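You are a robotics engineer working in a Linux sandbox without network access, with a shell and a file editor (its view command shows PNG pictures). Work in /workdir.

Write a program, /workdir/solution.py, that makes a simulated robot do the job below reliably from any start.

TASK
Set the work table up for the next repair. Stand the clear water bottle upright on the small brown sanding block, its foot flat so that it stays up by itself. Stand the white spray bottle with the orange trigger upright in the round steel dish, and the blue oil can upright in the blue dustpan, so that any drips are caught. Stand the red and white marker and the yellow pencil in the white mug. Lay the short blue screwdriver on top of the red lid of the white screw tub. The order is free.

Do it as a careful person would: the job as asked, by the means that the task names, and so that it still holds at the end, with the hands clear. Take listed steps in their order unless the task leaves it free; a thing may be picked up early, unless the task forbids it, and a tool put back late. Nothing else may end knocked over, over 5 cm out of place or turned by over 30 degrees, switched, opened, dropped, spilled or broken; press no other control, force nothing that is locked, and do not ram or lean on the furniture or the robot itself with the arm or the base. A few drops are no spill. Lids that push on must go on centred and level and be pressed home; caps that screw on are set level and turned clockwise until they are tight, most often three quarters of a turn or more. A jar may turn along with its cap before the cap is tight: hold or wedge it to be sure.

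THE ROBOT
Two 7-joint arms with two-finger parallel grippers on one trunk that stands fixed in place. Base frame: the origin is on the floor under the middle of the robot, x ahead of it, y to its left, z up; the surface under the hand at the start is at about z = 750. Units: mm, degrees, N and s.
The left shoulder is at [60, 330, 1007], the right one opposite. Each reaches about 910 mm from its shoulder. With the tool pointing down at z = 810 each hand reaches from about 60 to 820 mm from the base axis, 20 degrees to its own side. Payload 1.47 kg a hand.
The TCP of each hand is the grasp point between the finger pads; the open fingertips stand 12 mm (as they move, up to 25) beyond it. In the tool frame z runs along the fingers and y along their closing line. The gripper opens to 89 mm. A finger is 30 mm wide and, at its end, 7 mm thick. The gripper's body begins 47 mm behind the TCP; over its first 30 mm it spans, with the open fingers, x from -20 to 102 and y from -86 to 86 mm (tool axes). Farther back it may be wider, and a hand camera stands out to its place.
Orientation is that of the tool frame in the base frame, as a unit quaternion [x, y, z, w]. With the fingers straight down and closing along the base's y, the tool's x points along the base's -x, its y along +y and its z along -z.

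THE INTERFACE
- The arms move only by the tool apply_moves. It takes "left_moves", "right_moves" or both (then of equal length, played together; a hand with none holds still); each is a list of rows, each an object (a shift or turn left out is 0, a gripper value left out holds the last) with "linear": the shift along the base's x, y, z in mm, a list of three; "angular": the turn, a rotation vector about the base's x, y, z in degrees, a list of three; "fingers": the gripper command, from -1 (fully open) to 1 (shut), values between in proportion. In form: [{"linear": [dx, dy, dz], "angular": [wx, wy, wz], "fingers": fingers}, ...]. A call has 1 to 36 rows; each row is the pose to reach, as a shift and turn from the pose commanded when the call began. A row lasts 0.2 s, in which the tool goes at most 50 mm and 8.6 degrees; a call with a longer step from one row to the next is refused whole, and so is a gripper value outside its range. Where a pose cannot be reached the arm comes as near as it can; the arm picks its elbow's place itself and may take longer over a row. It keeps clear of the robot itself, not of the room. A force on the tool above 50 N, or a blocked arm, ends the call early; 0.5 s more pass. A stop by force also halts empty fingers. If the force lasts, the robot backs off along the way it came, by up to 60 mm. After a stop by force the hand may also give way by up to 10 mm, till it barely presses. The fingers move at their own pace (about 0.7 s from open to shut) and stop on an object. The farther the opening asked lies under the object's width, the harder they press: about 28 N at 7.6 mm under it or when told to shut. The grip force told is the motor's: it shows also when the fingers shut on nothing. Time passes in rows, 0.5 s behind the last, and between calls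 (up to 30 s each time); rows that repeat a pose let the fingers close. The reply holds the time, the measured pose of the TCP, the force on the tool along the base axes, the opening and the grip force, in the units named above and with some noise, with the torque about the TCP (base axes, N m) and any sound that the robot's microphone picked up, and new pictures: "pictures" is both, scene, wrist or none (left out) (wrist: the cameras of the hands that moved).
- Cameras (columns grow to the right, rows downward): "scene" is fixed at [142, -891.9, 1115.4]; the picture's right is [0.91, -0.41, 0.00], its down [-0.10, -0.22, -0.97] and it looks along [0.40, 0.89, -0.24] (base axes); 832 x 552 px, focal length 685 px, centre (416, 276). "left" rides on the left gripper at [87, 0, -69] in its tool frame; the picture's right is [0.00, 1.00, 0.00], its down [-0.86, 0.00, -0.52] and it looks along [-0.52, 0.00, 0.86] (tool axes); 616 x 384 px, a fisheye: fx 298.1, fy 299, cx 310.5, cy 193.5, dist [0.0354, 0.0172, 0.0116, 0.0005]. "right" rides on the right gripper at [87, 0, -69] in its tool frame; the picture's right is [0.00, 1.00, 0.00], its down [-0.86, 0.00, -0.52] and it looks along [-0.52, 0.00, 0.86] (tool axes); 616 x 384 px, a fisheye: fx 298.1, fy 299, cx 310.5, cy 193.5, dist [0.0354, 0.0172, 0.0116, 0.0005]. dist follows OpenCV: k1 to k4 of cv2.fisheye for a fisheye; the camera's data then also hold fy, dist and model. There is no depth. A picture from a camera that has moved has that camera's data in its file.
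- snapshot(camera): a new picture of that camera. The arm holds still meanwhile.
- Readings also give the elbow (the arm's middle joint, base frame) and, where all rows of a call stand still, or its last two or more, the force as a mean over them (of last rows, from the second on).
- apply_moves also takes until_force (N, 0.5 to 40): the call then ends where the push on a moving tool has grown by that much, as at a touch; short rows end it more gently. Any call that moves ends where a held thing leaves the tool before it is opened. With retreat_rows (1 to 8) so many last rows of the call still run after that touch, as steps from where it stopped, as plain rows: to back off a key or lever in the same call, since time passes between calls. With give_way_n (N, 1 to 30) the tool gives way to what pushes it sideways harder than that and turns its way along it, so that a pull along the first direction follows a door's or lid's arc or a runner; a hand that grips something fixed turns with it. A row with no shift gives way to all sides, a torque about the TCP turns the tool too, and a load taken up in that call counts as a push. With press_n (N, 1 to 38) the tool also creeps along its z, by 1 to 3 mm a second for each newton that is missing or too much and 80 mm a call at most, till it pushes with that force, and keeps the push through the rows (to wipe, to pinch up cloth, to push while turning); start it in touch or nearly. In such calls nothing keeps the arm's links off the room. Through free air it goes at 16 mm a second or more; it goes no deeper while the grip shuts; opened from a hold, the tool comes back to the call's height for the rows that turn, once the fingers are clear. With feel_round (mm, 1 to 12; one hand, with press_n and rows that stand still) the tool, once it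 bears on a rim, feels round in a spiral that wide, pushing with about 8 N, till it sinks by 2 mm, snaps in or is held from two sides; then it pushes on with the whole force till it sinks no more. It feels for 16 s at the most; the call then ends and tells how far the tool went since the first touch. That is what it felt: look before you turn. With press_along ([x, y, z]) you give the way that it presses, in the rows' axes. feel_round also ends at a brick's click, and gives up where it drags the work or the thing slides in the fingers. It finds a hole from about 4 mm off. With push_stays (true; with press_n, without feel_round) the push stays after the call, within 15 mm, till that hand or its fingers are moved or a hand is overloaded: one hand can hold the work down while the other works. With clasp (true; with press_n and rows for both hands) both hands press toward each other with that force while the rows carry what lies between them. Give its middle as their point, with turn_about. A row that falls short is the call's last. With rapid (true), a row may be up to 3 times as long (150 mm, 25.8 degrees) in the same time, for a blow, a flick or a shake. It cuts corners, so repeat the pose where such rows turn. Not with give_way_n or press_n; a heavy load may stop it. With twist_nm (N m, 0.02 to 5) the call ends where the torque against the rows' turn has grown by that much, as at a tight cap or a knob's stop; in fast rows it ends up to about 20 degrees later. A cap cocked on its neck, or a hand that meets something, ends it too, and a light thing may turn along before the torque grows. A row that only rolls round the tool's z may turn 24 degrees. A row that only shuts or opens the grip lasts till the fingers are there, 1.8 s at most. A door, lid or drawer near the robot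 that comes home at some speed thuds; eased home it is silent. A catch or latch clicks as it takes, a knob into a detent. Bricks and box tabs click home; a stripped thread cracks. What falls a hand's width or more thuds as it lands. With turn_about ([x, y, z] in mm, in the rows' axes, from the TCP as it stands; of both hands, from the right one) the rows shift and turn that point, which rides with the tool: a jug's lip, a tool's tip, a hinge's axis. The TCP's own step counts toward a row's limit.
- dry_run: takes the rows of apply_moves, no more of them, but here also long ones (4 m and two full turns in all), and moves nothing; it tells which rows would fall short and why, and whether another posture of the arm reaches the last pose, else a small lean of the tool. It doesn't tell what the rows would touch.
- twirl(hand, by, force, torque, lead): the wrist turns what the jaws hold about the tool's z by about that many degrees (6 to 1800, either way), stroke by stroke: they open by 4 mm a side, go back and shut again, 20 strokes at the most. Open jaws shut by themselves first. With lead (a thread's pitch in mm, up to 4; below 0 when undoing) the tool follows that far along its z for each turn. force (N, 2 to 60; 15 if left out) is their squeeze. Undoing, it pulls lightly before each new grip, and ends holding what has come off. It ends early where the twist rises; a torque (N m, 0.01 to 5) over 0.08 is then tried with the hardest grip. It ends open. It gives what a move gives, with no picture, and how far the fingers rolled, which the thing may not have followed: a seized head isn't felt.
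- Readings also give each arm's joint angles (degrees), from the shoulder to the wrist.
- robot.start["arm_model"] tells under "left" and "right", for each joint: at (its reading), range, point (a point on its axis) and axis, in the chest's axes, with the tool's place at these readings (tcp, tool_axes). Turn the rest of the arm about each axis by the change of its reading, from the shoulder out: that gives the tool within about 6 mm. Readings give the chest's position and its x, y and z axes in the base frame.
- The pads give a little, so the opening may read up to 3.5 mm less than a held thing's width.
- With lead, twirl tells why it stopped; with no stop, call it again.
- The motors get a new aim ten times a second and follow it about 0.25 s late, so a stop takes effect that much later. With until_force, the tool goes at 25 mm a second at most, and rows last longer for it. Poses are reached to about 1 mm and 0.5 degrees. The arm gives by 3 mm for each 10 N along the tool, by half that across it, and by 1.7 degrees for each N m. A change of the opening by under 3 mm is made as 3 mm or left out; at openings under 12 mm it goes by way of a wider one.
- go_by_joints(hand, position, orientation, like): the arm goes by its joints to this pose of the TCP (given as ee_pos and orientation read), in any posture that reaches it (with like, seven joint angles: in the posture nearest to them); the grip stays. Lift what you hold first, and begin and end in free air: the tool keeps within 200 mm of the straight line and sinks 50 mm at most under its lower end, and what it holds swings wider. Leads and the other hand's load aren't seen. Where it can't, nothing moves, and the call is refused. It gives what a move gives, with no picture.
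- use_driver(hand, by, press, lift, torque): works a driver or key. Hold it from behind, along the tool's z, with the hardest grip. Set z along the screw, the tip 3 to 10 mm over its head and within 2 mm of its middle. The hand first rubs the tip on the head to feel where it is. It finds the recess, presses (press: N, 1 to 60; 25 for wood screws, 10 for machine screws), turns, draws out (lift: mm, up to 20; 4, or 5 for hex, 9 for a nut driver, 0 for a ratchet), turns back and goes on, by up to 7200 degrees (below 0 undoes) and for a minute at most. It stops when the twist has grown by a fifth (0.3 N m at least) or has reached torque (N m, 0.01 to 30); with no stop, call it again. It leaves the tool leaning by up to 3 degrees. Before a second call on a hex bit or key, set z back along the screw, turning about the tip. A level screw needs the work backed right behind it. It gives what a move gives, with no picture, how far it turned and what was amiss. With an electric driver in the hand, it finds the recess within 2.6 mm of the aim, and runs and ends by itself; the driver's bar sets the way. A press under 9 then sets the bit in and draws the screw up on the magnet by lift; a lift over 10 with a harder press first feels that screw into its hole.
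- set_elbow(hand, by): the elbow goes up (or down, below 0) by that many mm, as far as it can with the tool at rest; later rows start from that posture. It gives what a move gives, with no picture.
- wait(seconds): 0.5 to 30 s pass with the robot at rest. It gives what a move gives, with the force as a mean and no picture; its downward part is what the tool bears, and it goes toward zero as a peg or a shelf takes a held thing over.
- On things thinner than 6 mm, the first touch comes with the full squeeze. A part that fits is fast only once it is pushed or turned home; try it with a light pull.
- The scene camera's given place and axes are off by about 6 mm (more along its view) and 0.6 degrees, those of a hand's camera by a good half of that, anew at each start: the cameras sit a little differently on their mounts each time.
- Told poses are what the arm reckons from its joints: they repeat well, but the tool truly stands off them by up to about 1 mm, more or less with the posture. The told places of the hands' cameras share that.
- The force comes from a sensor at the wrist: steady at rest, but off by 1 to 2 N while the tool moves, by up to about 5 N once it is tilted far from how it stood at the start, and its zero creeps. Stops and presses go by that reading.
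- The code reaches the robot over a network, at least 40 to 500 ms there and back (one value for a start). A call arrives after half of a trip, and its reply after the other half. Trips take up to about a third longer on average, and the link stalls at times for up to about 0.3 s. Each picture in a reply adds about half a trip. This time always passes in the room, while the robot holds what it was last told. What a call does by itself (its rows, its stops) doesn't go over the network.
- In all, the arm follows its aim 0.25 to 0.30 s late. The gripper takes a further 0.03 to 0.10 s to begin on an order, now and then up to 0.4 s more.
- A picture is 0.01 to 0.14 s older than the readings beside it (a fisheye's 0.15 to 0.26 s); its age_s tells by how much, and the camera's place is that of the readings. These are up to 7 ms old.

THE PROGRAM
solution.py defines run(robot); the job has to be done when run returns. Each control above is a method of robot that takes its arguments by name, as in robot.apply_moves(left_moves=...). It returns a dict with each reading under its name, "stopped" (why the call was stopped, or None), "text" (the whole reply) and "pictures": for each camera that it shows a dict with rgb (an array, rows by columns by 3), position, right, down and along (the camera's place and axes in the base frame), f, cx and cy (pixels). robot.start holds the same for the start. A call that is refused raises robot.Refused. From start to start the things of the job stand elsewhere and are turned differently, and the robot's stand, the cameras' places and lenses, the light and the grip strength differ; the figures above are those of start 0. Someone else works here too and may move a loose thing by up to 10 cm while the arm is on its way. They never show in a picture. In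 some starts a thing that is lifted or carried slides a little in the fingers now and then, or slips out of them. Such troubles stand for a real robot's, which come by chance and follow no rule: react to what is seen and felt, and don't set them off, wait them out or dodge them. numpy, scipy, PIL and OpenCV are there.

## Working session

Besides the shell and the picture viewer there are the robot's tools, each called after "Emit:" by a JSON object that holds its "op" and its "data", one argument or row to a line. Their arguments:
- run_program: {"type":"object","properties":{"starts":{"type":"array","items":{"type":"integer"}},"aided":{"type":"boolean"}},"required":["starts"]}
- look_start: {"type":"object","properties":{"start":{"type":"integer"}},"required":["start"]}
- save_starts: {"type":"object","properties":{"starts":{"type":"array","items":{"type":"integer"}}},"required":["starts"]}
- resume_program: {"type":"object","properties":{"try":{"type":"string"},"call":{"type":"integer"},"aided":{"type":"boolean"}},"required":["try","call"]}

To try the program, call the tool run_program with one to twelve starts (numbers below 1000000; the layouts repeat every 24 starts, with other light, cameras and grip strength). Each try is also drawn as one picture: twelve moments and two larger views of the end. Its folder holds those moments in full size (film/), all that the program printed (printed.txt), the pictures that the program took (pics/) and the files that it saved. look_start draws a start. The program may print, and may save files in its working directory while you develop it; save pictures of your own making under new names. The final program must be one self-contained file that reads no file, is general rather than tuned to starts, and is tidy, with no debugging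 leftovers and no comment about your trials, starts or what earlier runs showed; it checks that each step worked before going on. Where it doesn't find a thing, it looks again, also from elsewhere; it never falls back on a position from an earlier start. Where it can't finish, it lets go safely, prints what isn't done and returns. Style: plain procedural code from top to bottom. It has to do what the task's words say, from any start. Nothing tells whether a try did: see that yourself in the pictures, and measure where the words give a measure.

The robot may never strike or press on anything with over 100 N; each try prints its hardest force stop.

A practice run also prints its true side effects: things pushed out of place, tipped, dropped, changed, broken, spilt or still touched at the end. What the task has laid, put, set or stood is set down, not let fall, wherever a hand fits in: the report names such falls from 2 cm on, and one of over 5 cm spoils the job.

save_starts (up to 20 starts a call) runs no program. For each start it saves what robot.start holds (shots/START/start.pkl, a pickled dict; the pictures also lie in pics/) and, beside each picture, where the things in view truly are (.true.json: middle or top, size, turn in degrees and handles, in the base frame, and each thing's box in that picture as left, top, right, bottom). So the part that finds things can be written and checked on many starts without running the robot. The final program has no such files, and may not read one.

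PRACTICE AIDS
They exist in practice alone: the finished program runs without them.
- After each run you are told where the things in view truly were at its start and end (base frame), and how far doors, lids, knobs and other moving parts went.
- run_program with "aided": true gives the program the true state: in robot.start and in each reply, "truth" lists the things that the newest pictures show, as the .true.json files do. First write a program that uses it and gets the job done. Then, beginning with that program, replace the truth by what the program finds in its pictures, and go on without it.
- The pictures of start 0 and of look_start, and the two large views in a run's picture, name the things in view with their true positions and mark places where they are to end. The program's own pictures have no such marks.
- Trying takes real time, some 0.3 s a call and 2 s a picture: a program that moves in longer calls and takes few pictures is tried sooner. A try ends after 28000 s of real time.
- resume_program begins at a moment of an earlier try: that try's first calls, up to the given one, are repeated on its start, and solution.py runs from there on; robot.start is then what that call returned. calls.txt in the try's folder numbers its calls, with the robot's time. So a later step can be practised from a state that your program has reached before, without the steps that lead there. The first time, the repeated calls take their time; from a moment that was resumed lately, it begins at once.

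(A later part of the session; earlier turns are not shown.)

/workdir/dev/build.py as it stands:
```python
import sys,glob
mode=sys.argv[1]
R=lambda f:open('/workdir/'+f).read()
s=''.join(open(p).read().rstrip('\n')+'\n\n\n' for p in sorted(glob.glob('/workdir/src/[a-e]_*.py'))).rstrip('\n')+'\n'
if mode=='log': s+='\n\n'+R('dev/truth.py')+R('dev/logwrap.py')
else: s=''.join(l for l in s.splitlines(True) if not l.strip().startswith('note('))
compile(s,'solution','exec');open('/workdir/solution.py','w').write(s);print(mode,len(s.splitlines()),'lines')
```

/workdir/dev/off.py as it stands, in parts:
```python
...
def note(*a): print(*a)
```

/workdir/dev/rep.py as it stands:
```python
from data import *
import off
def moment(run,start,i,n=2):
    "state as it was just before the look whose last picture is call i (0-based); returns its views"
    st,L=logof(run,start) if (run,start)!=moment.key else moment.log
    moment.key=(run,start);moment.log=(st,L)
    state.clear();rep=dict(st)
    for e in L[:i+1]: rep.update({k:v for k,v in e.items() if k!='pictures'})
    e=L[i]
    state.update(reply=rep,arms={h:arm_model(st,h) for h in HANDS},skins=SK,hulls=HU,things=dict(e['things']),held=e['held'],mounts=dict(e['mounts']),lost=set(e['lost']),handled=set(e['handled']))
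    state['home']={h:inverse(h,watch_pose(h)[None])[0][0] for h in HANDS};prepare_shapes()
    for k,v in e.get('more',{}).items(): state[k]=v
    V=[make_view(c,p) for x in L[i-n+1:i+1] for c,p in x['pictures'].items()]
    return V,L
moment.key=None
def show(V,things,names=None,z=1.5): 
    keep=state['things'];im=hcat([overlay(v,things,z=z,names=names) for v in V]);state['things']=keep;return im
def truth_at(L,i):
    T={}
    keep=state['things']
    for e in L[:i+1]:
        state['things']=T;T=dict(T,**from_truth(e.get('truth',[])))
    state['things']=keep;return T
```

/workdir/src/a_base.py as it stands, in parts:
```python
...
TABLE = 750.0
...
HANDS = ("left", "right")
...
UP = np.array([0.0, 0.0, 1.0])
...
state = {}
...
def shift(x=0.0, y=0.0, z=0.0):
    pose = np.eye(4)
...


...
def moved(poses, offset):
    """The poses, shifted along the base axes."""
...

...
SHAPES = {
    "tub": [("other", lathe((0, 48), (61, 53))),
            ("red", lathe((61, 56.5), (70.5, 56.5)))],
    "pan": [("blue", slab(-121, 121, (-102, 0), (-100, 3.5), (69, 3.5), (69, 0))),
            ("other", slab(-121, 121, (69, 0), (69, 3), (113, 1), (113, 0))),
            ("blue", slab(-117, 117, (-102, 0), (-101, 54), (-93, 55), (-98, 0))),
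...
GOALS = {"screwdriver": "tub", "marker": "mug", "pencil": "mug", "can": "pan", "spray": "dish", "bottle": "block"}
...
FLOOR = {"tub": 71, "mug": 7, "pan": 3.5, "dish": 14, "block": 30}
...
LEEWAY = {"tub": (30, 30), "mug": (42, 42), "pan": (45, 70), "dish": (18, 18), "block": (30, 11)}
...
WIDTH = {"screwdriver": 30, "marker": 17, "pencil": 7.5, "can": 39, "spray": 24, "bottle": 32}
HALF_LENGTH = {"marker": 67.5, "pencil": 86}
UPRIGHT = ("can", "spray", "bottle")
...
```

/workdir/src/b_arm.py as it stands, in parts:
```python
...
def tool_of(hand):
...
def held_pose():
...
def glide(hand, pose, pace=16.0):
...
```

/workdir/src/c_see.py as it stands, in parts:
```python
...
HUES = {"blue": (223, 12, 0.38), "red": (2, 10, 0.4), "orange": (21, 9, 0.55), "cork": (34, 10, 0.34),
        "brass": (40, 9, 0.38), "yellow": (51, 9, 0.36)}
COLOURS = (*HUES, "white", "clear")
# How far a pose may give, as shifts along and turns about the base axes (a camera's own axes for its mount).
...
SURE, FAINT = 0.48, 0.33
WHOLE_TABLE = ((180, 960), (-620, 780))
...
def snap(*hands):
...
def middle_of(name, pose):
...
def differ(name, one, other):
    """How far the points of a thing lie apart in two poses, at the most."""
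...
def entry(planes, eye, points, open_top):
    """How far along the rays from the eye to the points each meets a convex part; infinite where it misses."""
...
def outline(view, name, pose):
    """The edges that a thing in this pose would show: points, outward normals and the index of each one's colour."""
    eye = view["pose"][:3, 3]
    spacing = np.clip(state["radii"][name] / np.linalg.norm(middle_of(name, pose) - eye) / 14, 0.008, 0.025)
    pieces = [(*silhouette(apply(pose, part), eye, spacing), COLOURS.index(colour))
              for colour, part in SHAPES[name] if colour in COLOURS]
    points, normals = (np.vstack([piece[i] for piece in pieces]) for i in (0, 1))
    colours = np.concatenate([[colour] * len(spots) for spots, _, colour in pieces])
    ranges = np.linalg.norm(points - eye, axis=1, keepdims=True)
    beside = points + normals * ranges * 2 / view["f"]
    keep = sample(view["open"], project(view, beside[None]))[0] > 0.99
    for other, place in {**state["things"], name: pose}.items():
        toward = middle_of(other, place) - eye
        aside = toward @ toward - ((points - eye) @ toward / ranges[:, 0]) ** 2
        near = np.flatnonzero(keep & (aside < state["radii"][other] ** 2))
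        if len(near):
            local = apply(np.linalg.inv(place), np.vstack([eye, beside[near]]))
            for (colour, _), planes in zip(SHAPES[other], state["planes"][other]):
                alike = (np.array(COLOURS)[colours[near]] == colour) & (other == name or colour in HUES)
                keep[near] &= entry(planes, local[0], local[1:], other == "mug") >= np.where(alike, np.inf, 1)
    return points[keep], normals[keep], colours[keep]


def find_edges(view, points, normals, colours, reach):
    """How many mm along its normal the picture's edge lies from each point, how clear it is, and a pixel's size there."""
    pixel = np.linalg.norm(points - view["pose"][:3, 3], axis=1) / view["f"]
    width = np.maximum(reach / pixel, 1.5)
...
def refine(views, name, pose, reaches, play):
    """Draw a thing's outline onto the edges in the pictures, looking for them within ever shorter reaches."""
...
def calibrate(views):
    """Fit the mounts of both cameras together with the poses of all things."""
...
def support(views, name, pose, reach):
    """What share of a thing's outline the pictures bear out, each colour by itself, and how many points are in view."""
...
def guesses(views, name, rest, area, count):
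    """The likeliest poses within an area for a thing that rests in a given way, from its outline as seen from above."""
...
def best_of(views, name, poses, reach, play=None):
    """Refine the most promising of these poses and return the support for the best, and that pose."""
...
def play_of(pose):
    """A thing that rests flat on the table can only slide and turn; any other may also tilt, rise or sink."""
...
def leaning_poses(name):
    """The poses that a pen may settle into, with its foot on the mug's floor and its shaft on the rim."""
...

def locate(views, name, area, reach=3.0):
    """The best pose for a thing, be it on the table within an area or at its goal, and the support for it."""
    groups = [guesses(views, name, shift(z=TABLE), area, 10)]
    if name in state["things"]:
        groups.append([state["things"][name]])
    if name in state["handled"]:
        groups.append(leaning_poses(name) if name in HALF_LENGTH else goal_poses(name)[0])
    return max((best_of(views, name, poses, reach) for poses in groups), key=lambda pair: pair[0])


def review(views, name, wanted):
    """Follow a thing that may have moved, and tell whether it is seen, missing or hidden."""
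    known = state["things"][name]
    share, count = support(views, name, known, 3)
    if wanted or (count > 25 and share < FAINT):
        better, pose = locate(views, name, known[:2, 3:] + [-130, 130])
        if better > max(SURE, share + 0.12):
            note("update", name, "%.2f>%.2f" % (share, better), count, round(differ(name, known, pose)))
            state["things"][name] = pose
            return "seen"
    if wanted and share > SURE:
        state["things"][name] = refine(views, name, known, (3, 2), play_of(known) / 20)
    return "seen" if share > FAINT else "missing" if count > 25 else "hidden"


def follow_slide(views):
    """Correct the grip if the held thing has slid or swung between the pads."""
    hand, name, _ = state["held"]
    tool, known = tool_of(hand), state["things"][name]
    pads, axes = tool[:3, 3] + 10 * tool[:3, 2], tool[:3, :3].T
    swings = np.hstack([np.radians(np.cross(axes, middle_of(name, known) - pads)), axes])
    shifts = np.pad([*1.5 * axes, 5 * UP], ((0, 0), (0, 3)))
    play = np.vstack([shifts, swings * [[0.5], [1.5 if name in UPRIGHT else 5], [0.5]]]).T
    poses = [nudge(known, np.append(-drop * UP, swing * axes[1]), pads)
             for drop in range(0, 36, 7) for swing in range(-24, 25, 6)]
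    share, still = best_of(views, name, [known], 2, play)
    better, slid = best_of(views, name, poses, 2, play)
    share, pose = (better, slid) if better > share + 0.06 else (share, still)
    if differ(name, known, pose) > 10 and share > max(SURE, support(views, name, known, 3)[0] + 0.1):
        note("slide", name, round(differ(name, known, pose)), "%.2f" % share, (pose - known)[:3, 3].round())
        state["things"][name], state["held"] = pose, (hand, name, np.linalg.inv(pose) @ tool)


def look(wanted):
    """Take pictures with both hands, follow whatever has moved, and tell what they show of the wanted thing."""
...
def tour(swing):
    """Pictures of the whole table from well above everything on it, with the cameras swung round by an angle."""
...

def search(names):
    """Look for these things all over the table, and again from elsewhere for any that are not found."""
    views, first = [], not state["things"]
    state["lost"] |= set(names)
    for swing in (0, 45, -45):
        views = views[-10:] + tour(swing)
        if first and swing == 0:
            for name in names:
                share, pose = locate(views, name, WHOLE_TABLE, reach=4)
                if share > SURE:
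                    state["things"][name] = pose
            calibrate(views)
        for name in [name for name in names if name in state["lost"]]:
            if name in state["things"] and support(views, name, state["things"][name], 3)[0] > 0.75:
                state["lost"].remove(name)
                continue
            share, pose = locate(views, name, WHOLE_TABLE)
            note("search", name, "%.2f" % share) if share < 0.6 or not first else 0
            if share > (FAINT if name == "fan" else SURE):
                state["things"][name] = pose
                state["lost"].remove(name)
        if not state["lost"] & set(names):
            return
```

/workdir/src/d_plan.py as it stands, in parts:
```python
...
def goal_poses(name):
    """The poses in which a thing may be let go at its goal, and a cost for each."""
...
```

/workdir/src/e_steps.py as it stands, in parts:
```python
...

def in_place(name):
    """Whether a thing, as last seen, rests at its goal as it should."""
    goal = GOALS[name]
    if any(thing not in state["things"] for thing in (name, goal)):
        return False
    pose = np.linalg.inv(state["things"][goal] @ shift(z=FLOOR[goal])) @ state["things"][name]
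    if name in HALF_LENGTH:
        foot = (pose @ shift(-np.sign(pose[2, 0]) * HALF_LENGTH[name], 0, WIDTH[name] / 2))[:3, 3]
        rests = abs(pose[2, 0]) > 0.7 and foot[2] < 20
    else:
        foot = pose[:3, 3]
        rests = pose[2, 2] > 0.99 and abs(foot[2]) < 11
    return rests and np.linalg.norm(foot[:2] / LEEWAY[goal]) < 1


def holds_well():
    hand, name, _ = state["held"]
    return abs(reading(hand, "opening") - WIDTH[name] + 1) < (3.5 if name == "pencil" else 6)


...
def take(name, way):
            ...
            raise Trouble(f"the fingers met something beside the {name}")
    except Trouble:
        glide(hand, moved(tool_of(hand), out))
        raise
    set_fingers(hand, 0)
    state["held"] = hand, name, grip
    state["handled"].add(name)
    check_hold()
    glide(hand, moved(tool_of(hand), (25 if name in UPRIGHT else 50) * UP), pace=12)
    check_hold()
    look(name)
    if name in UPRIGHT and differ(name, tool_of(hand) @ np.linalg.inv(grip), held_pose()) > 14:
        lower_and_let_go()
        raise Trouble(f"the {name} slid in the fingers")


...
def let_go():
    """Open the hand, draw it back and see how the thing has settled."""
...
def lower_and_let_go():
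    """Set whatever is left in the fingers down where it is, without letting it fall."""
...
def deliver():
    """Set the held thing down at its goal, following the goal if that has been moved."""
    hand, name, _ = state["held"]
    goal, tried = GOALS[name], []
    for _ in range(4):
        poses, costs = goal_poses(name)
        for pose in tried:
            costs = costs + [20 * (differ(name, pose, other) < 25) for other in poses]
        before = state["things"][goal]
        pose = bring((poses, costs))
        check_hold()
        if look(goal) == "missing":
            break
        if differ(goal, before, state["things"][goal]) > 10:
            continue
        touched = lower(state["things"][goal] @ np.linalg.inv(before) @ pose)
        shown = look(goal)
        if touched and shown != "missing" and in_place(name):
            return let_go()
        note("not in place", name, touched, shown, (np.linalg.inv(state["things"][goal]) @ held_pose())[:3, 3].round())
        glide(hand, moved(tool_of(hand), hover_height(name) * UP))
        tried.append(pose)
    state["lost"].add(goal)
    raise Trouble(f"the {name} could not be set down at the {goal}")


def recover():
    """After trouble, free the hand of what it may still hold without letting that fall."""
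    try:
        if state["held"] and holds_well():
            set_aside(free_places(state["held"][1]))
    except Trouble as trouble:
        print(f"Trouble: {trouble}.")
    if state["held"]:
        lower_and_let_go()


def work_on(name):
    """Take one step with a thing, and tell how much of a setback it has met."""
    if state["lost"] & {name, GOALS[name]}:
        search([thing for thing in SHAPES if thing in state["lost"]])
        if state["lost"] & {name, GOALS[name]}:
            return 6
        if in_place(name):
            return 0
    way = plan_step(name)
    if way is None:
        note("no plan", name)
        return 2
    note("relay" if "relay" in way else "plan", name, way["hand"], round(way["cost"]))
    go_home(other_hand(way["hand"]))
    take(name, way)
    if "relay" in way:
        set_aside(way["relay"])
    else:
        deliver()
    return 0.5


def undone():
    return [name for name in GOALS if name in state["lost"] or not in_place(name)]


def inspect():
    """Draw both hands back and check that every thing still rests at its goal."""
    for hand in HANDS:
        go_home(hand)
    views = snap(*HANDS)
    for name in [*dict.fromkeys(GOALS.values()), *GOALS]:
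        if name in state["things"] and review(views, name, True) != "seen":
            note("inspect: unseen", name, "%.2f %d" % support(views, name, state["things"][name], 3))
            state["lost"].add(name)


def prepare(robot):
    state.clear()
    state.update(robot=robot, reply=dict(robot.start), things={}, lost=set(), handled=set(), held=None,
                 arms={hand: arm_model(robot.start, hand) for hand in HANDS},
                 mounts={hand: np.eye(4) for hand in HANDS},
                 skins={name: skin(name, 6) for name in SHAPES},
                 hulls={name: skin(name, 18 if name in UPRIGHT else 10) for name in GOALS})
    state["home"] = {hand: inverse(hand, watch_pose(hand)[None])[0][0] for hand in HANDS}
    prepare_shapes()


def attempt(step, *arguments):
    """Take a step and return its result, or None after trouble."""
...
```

View /workdir/dev/o.png

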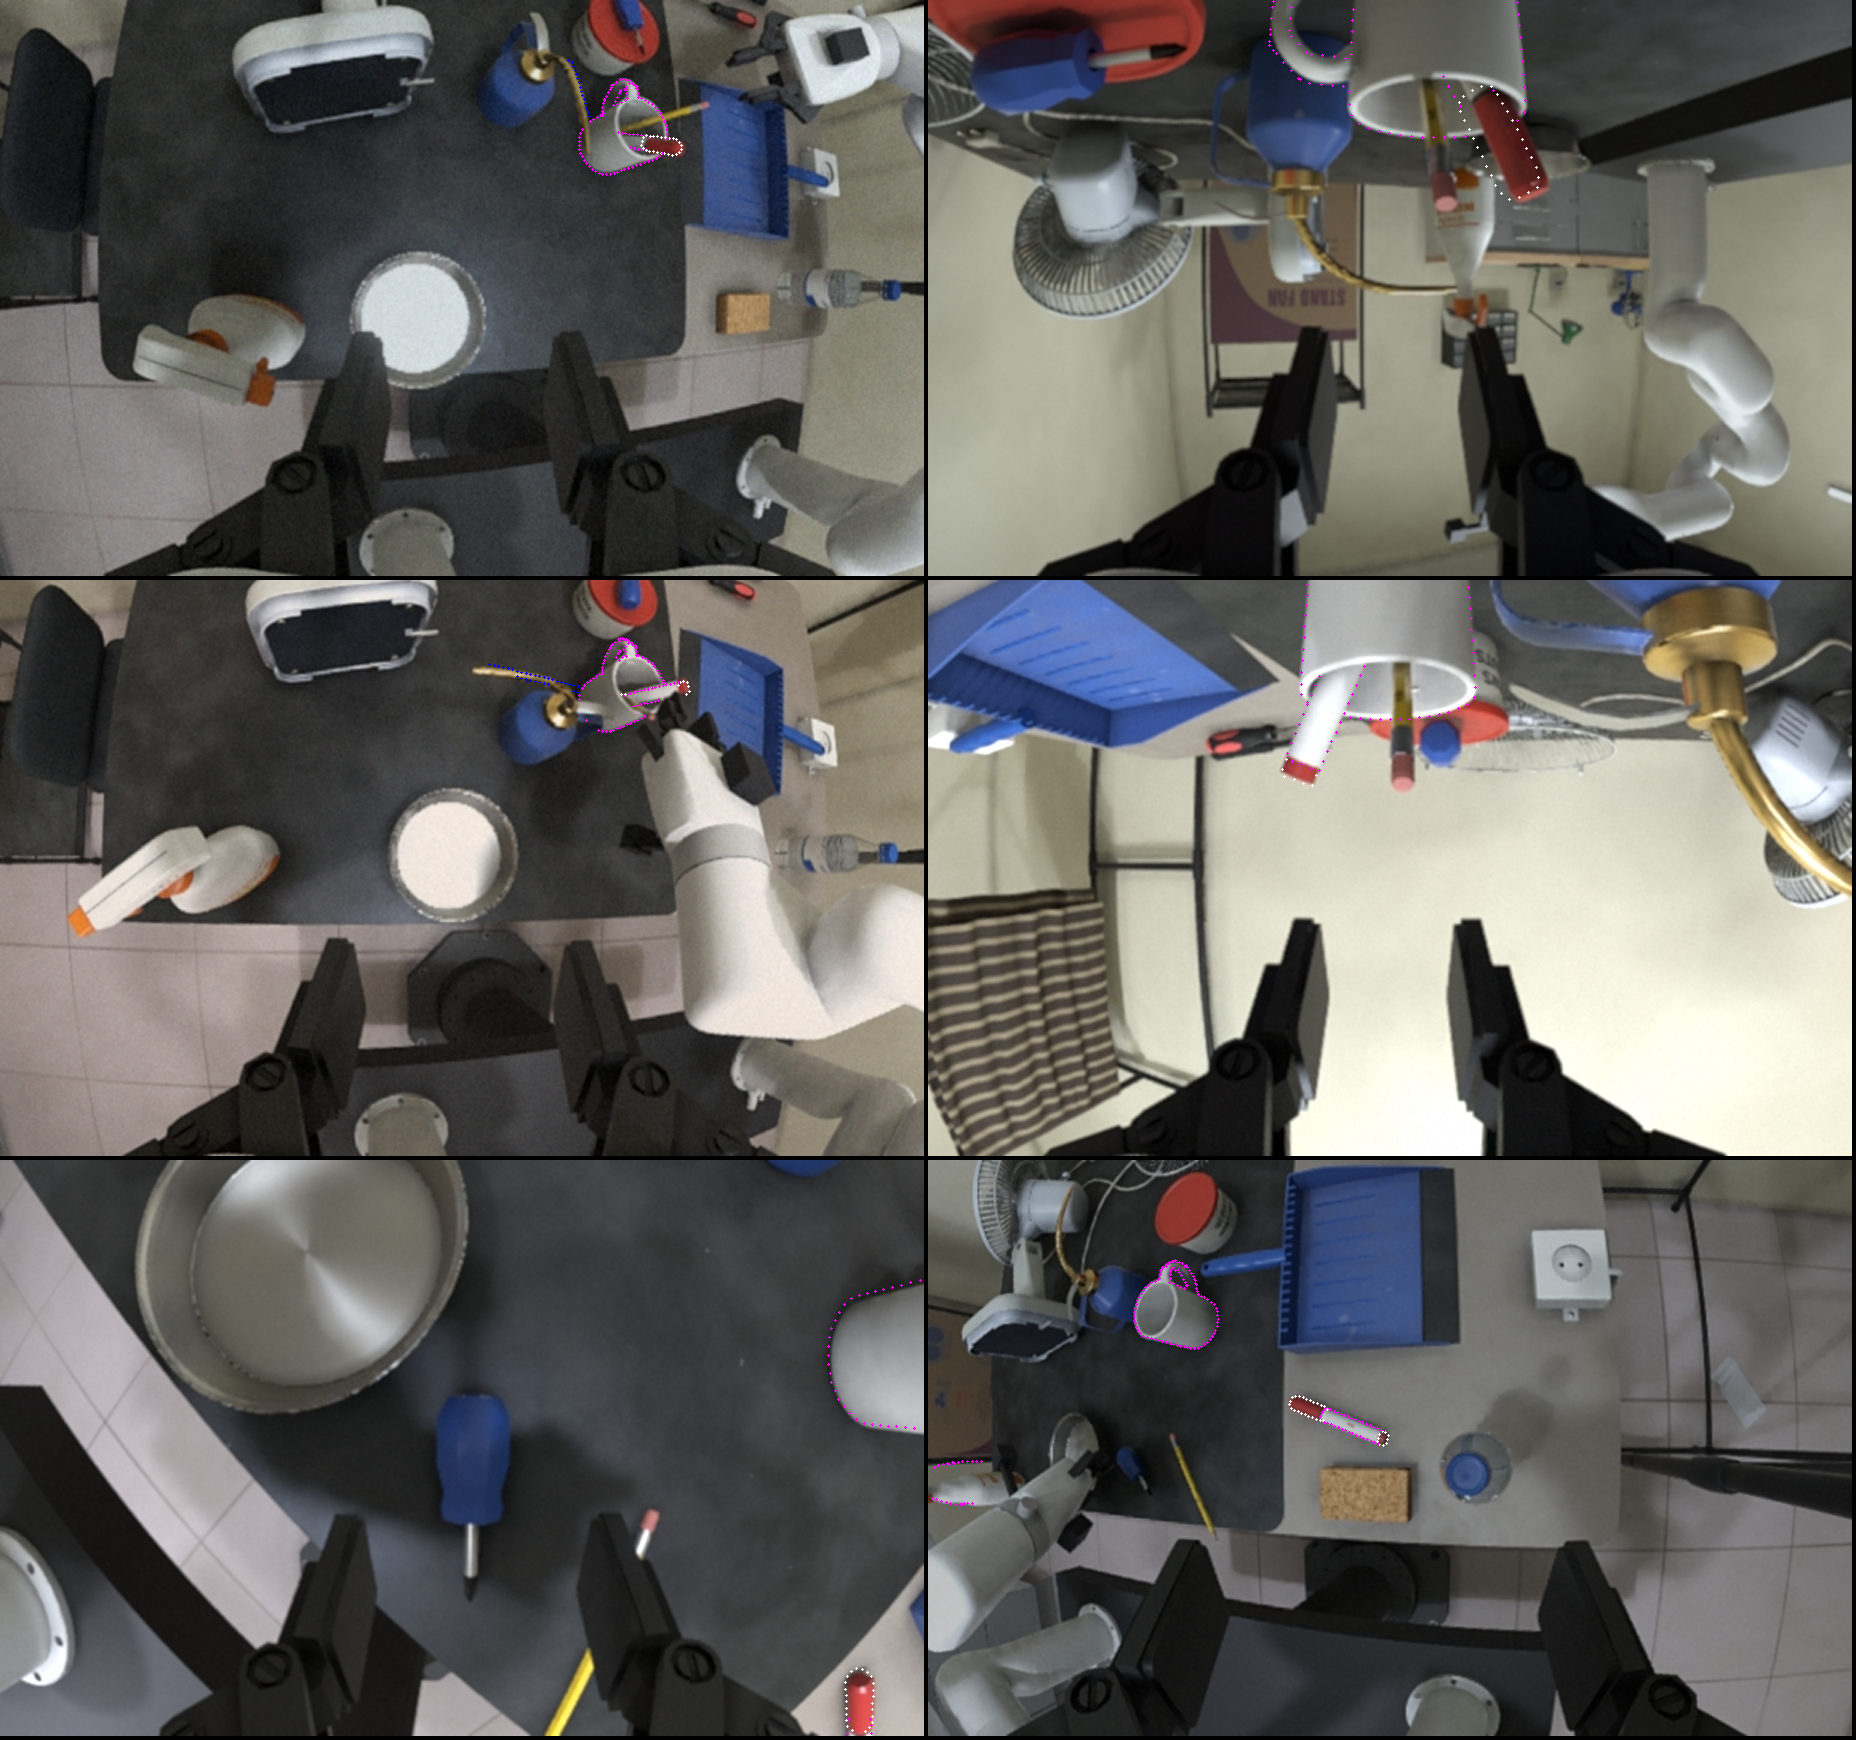

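```bash
cd /workdir && python - <<'E'
s=open('src/c_see.py').read()
old=s[s.index('            for (colour, _), planes in zip(SHAPES[other], state["planes"][other]):'):s.index('    return points[keep], normals[keep], colours[keep]')]
s=s.replace(old,'''            for (colour, _), planes in zip(SHAPES[other], state["planes"][other]):
                met = entry(planes, local[0], local[1:], other == "mug")
                if other != name and colour in HUES:
                    alike = np.isin(colours[near], [COLOURS.index(hue) for hue in ALIKE[colour]])
                    met[alike] = entry(planes - [0, 0, 0, 6], local[0], local[1:][alike], False)
                else:
                    alike = (np.array(COLOURS)[colours[near]] == colour) & (other == name)
                keep[near] &= met >= np.where(alike, np.inf, 1)
''')
s=s.replace('''COLOURS = (*HUES''','''ALIKE = {colour: [other for other in HUES if abs(HUES[other][0] - HUES[colour][0]) < 20] for colour in HUES}
COLOURS = (*HUES''')
s=s.replace('''(aside < state["radii"][other] ** 2))''','''(aside < (state["radii"][other] + 6) ** 2))''')
a=s.index('def locate(');b=s.index('def follow_slide(')
s=s[:a]+'''def locate(views, name, area, reach=3.0):
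    """The best pose for a thing, be it on the table within an area or at its goal, and the support for it."""
    finds = [best_of(views, name, guesses(views, name, shift(z=TABLE), area, 10), reach)]
    if name in state["things"]:
        finds.append(best_of(views, name, [state["things"][name]], reach))
    if name in state["handled"]:
        finds.append(best_of(views, name, leaning_poses(name) if name in HALF_LENGTH else goal_poses(name)[0], reach))
    return max(finds, key=lambda find: find[0] + 0.1 * (name in state["handled"] and rests_at_goal(name, find[1])))


def review(views, name, wanted):
    """Follow a thing that may have moved, and tell whether it is seen, missing or hidden."""
    known, enough = state["things"][name], 20 if wanted else 40
    share, count = support(views, name, known, 3)
    if wanted or (count > enough and share < FAINT):
        better, pose = locate(views, name, known[:2, 3:] + [-130, 130])
        if better > max(SURE, share + (0.12 if wanted else 0.3)) and support(views, name, pose, 3)[1] > enough:
            note("update", name, "%.2f>%.2f" % (share, better), count, round(differ(name, known, pose))) if differ(name, known, pose) > 8 else 0
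            state["things"][name] = pose
            return "seen"
    if wanted and share > SURE:
        state["things"][name] = refine(views, name, known, (3, 2), play_of(known) / 20)
    return "seen" if share > FAINT else "missing" if count > enough else "hidden"


'''+s[b:]
s=s.replace('''    views, first = [], not state["things"]
''','''    views, first = snap(*HANDS), not state["things"]
''').replace("views = views[-10:] + tour(swing)","views = views[-12:] + tour(swing)")
s=s.replace('''def locate(''','''def rests_at_goal(name, pose):
    """Whether a thing in this pose rests at its goal as it should."""
    goal = GOALS[name]
    pose = np.linalg.inv(state["things"][goal] @ shift(z=FLOOR[goal])) @ pose
    if name in HALF_LENGTH:
        foot = (pose @ shift(-np.sign(pose[2, 0]) * HALF_LENGTH[name], 0, WIDTH[name] / 2))[:3, 3]
        rests = abs(pose[2, 0]) > 0.7 and foot[2] < 20
    else:
        foot = pose[:3, 3]
        rests = pose[2, 2] > 0.99 and abs(foot[2]) < 11
    return bool(rests and np.linalg.norm(foot[:2] / LEEWAY[goal]) < 1)


def locate(''')
open('src/c_see.py','w').write(s)

s=open('src/e_steps.py').read()
a=s.index('def in_place(');b=s.index('def holds_well(')
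s=s[:a]+'''def in_place(name):
    return not state["lost"] & {name, GOALS[name]} and rests_at_goal(name, state["things"][name])


'''+s[b:]
s=s.replace('''    glide(hand, moved(tool_of(hand), (25 if name in UPRIGHT else 50) * UP), pace=12)
''','''    lift = 25 if name in UPRIGHT else 110 if name in HALF_LENGTH and in_place(name) else 50
    glide(hand, moved(tool_of(hand), lift * UP), pace=12)
''')
s=s.replace('''        if touched and shown != "missing" and in_place(name):
            return let_go()
''','''        if touched and shown != "missing" and rests_at_goal(name, held_pose()):
            state["fallen"].discard(name)
            return let_go()
''')
s=s.replace('''    if state["held"]:
        lower_and_let_go()


def work_on''','''    if state["held"]:
        state["fallen"].add(state["held"][1])
        lower_and_let_go()


def work_on''')
s=s.replace('''        if in_place(name):
            return 0
    way''','''        if name not in undone():
            return 0.5
    way''')
s=s.replace('''    return [name for name in GOALS if name in state["lost"] or not in_place(name)]''','''    """The things that are not at their goals, or have fallen there instead of being set down."""
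    return [name for name in GOALS if name in state["fallen"] or not in_place(name)]''')
s=s.replace('''review(views, name, True) != "seen":''','''review(views, name, False) != "seen":''')
s=s.replace("things={}, lost=set(), handled=set(), held=None,","things={}, held=None,\n                 lost=set(SHAPES), handled=set(), fallen=set(),")
s=s.replace('''    for hand in HANDS:
        attempt(glide, hand, moved(tool_of(hand), max(0, 1130 - tool_of(hand)[2, 3]) * UP))
    attempt(search, list(SHAPES))
''','''    for hand in HANDS:
        attempt(glide, hand, moved(tool_of(hand), max(0, 1110 - tool_of(hand)[2, 3]) * UP))
    attempt(search)
''')
s=s.replace('''        search([thing for thing in SHAPES if thing in state["lost"]])''','''        search()''')
open('src/e_steps.py','w').write(s)

s=open('src/c_see.py').read()
a=s.index('def search(')
s=s[:a]+'''def search():
    """Look for the lost things all over the table, and again from elsewhere for any that are not found."""
    views = snap(*HANDS)
    for swing in (0, 45, -45):
        views = views[-12:] + tour(swing)
        if not state["things"]:
            for name in SHAPES:
                share, pose = locate(views, name, WHOLE_TABLE, reach=4)
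                if share > SURE:
                    state["things"][name] = pose
            calibrate(views)
        for name in [name for name in SHAPES if name in state["lost"]]:
            share, pose = 0, state["things"].get(name)
            if pose is not None:
                share = support(views, name, pose, 3)[0]
            if share < 0.75:
                share, pose = locate(views, name, WHOLE_TABLE)
                note("search", name, "%.2f" % share) if share < 0.55 or state["handled"] else 0
            if share > (FAINT if name == "fan" else SURE):
                state["things"][name] = pose
                state["lost"].remove(name)
        if not state["lost"]:
            return
'''
open('src/c_see.py','w').write(s)
E
cd dev; sed -i "s/lost=set(e\['lost'\])/fallen=set(),lost=set(e['lost'])/" rep.py; export OMP_NUM_THREADS=1; cat > tpen.py <<'E'
from rep import *
for s in map(int,sys.argv[2:]):
    r=int(sys.argv[1]);V,L=moment(r,s,30)
    for i,e in enumerate(L):
        if i and e['call']=='snapshot' and L[i-1]['call']=='snapshot' and L[i-2]['call']!='snapshot' and not e['held'] and L[i-4]['held']:
            n=L[i-4]['held'][1];V,L=moment(r,s,i);t=time.time()
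            res=review(V,n,True);P=state['things'][n];T=truth_at(L,i)[n]
            print(s,i,n,res,rests_at_goal(n,P),'%.2f %d'%support(V,n,P,3),'err %.0f'%np.linalg.norm(middle_of(n,P)-middle_of(n,T)),'%.1fs'%(time.time()-t))
E
(python tpen.py 8 20 21 22 > a.txt 2>&1 & python tpen.py 8 23 26 27 > b.txt 2>&1; wait; cat a.txt b.txt)
```

```text
20 53 screwdriver seen True 0.80 93 err 1 1.0s
update marker 0.31>0.62 56.0 29
20 85 marker seen True 0.62 35 err 7 3.1s
20 110 pencil seen False 0.86 94 err 6 1.2s
update pencil 0.07>0.61 51.0 174
20 141 pencil seen True 0.61 48 err 11 1.8s
20 172 can seen True 0.71 139 err 1 3.4s
20 199 spray seen True 0.63 170 err 2 1.8s
20 226 bottle seen True 0.70 110 err 1 0.8s
21 54 screwdriver seen True 0.83 75 err 4 0.9s
update marker 0.14>0.81 77.0 29
21 82 marker seen True 0.81 75 err 9 3.3s
21 122 pencil missing True 0.00 37 err 16 1.7s
21 176 can seen True 0.77 112 err 2 3.4s
21 205 spray seen True 0.62 162 err 1 1.9s
21 232 bottle seen True 0.78 121 err 4 0.7s
22 55 screwdriver seen True 0.82 92 err 1 0.8s
update marker 0.08>0.53 52.0 39
22 84 marker seen True 0.53 37 err 7 2.5s
22 107 pencil seen False 0.77 69 err 4 1.1s
update pencil 0.06>0.75 58.0 179
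22 137 pencil seen True 0.75 44 err 4 1.4s
update can 0.56>0.73 122.0 9
22 167 can seen True 0.73 126 err 9 3.5s
22 194 spray seen True 0.63 165 err 3 1.8s
22 221 bottle seen True 0.79 119 err 2 0.7s
23 55 screwdriver seen True 0.84 101 err 2 1.1s
23 82 marker seen False 0.83 126 err 1 2.0s
update marker 0.08>0.65 50.0 30
23 112 marker seen True 0.65 34 err 9 2.5s
update pencil 0.19>0.75 56.0 183
23 144 pencil seen True 0.75 40 err 4 1.2s
23 175 can seen True 0.70 151 err 3 3.4s
23 202 spray seen True 0.65 180 err 2 1.8s
23 229 bottle seen True 0.75 117 err 2 0.7s
26 49 screwdriver seen False 0.81 103 err 2 0.8s
update screwdriver 0.67>0.83 81.0 10
26 79 screwdriver seen True 0.83 80 err 3 0.7s
update marker 0.16>0.69 72.0 36
26 111 marker seen True 0.69 76 err 4 3.4s
26 141 pencil missing True 0.12 41 err 14 1.6s
update can 0.10>0.71 184.0 76
26 170 can seen True 0.71 157 err 4 4.0s
26 197 spray seen True 0.57 160 err 3 1.8s
26 223 bottle seen True 0.76 119 err 1 0.8s
27 54 screwdriver seen True 0.83 101 err 3 1.1s
update marker 0.36>0.67 58.0 30
27 82 marker seen True 0.67 41 err 4 3.2s
update pencil 0.04>0.68 58.0 180
27 111 pencil seen True 0.68 37 err 6 1.8s
27 140 can seen True 0.80 137 err 2 3.4s
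27 169 spray seen True 0.74 172 err 3 1.8s
27 196 bottle seen True 0.77 123 err 1 0.7s
```

```bash
cd /workdir && python dev/build.py log
```

```text
log 1380 lines
```

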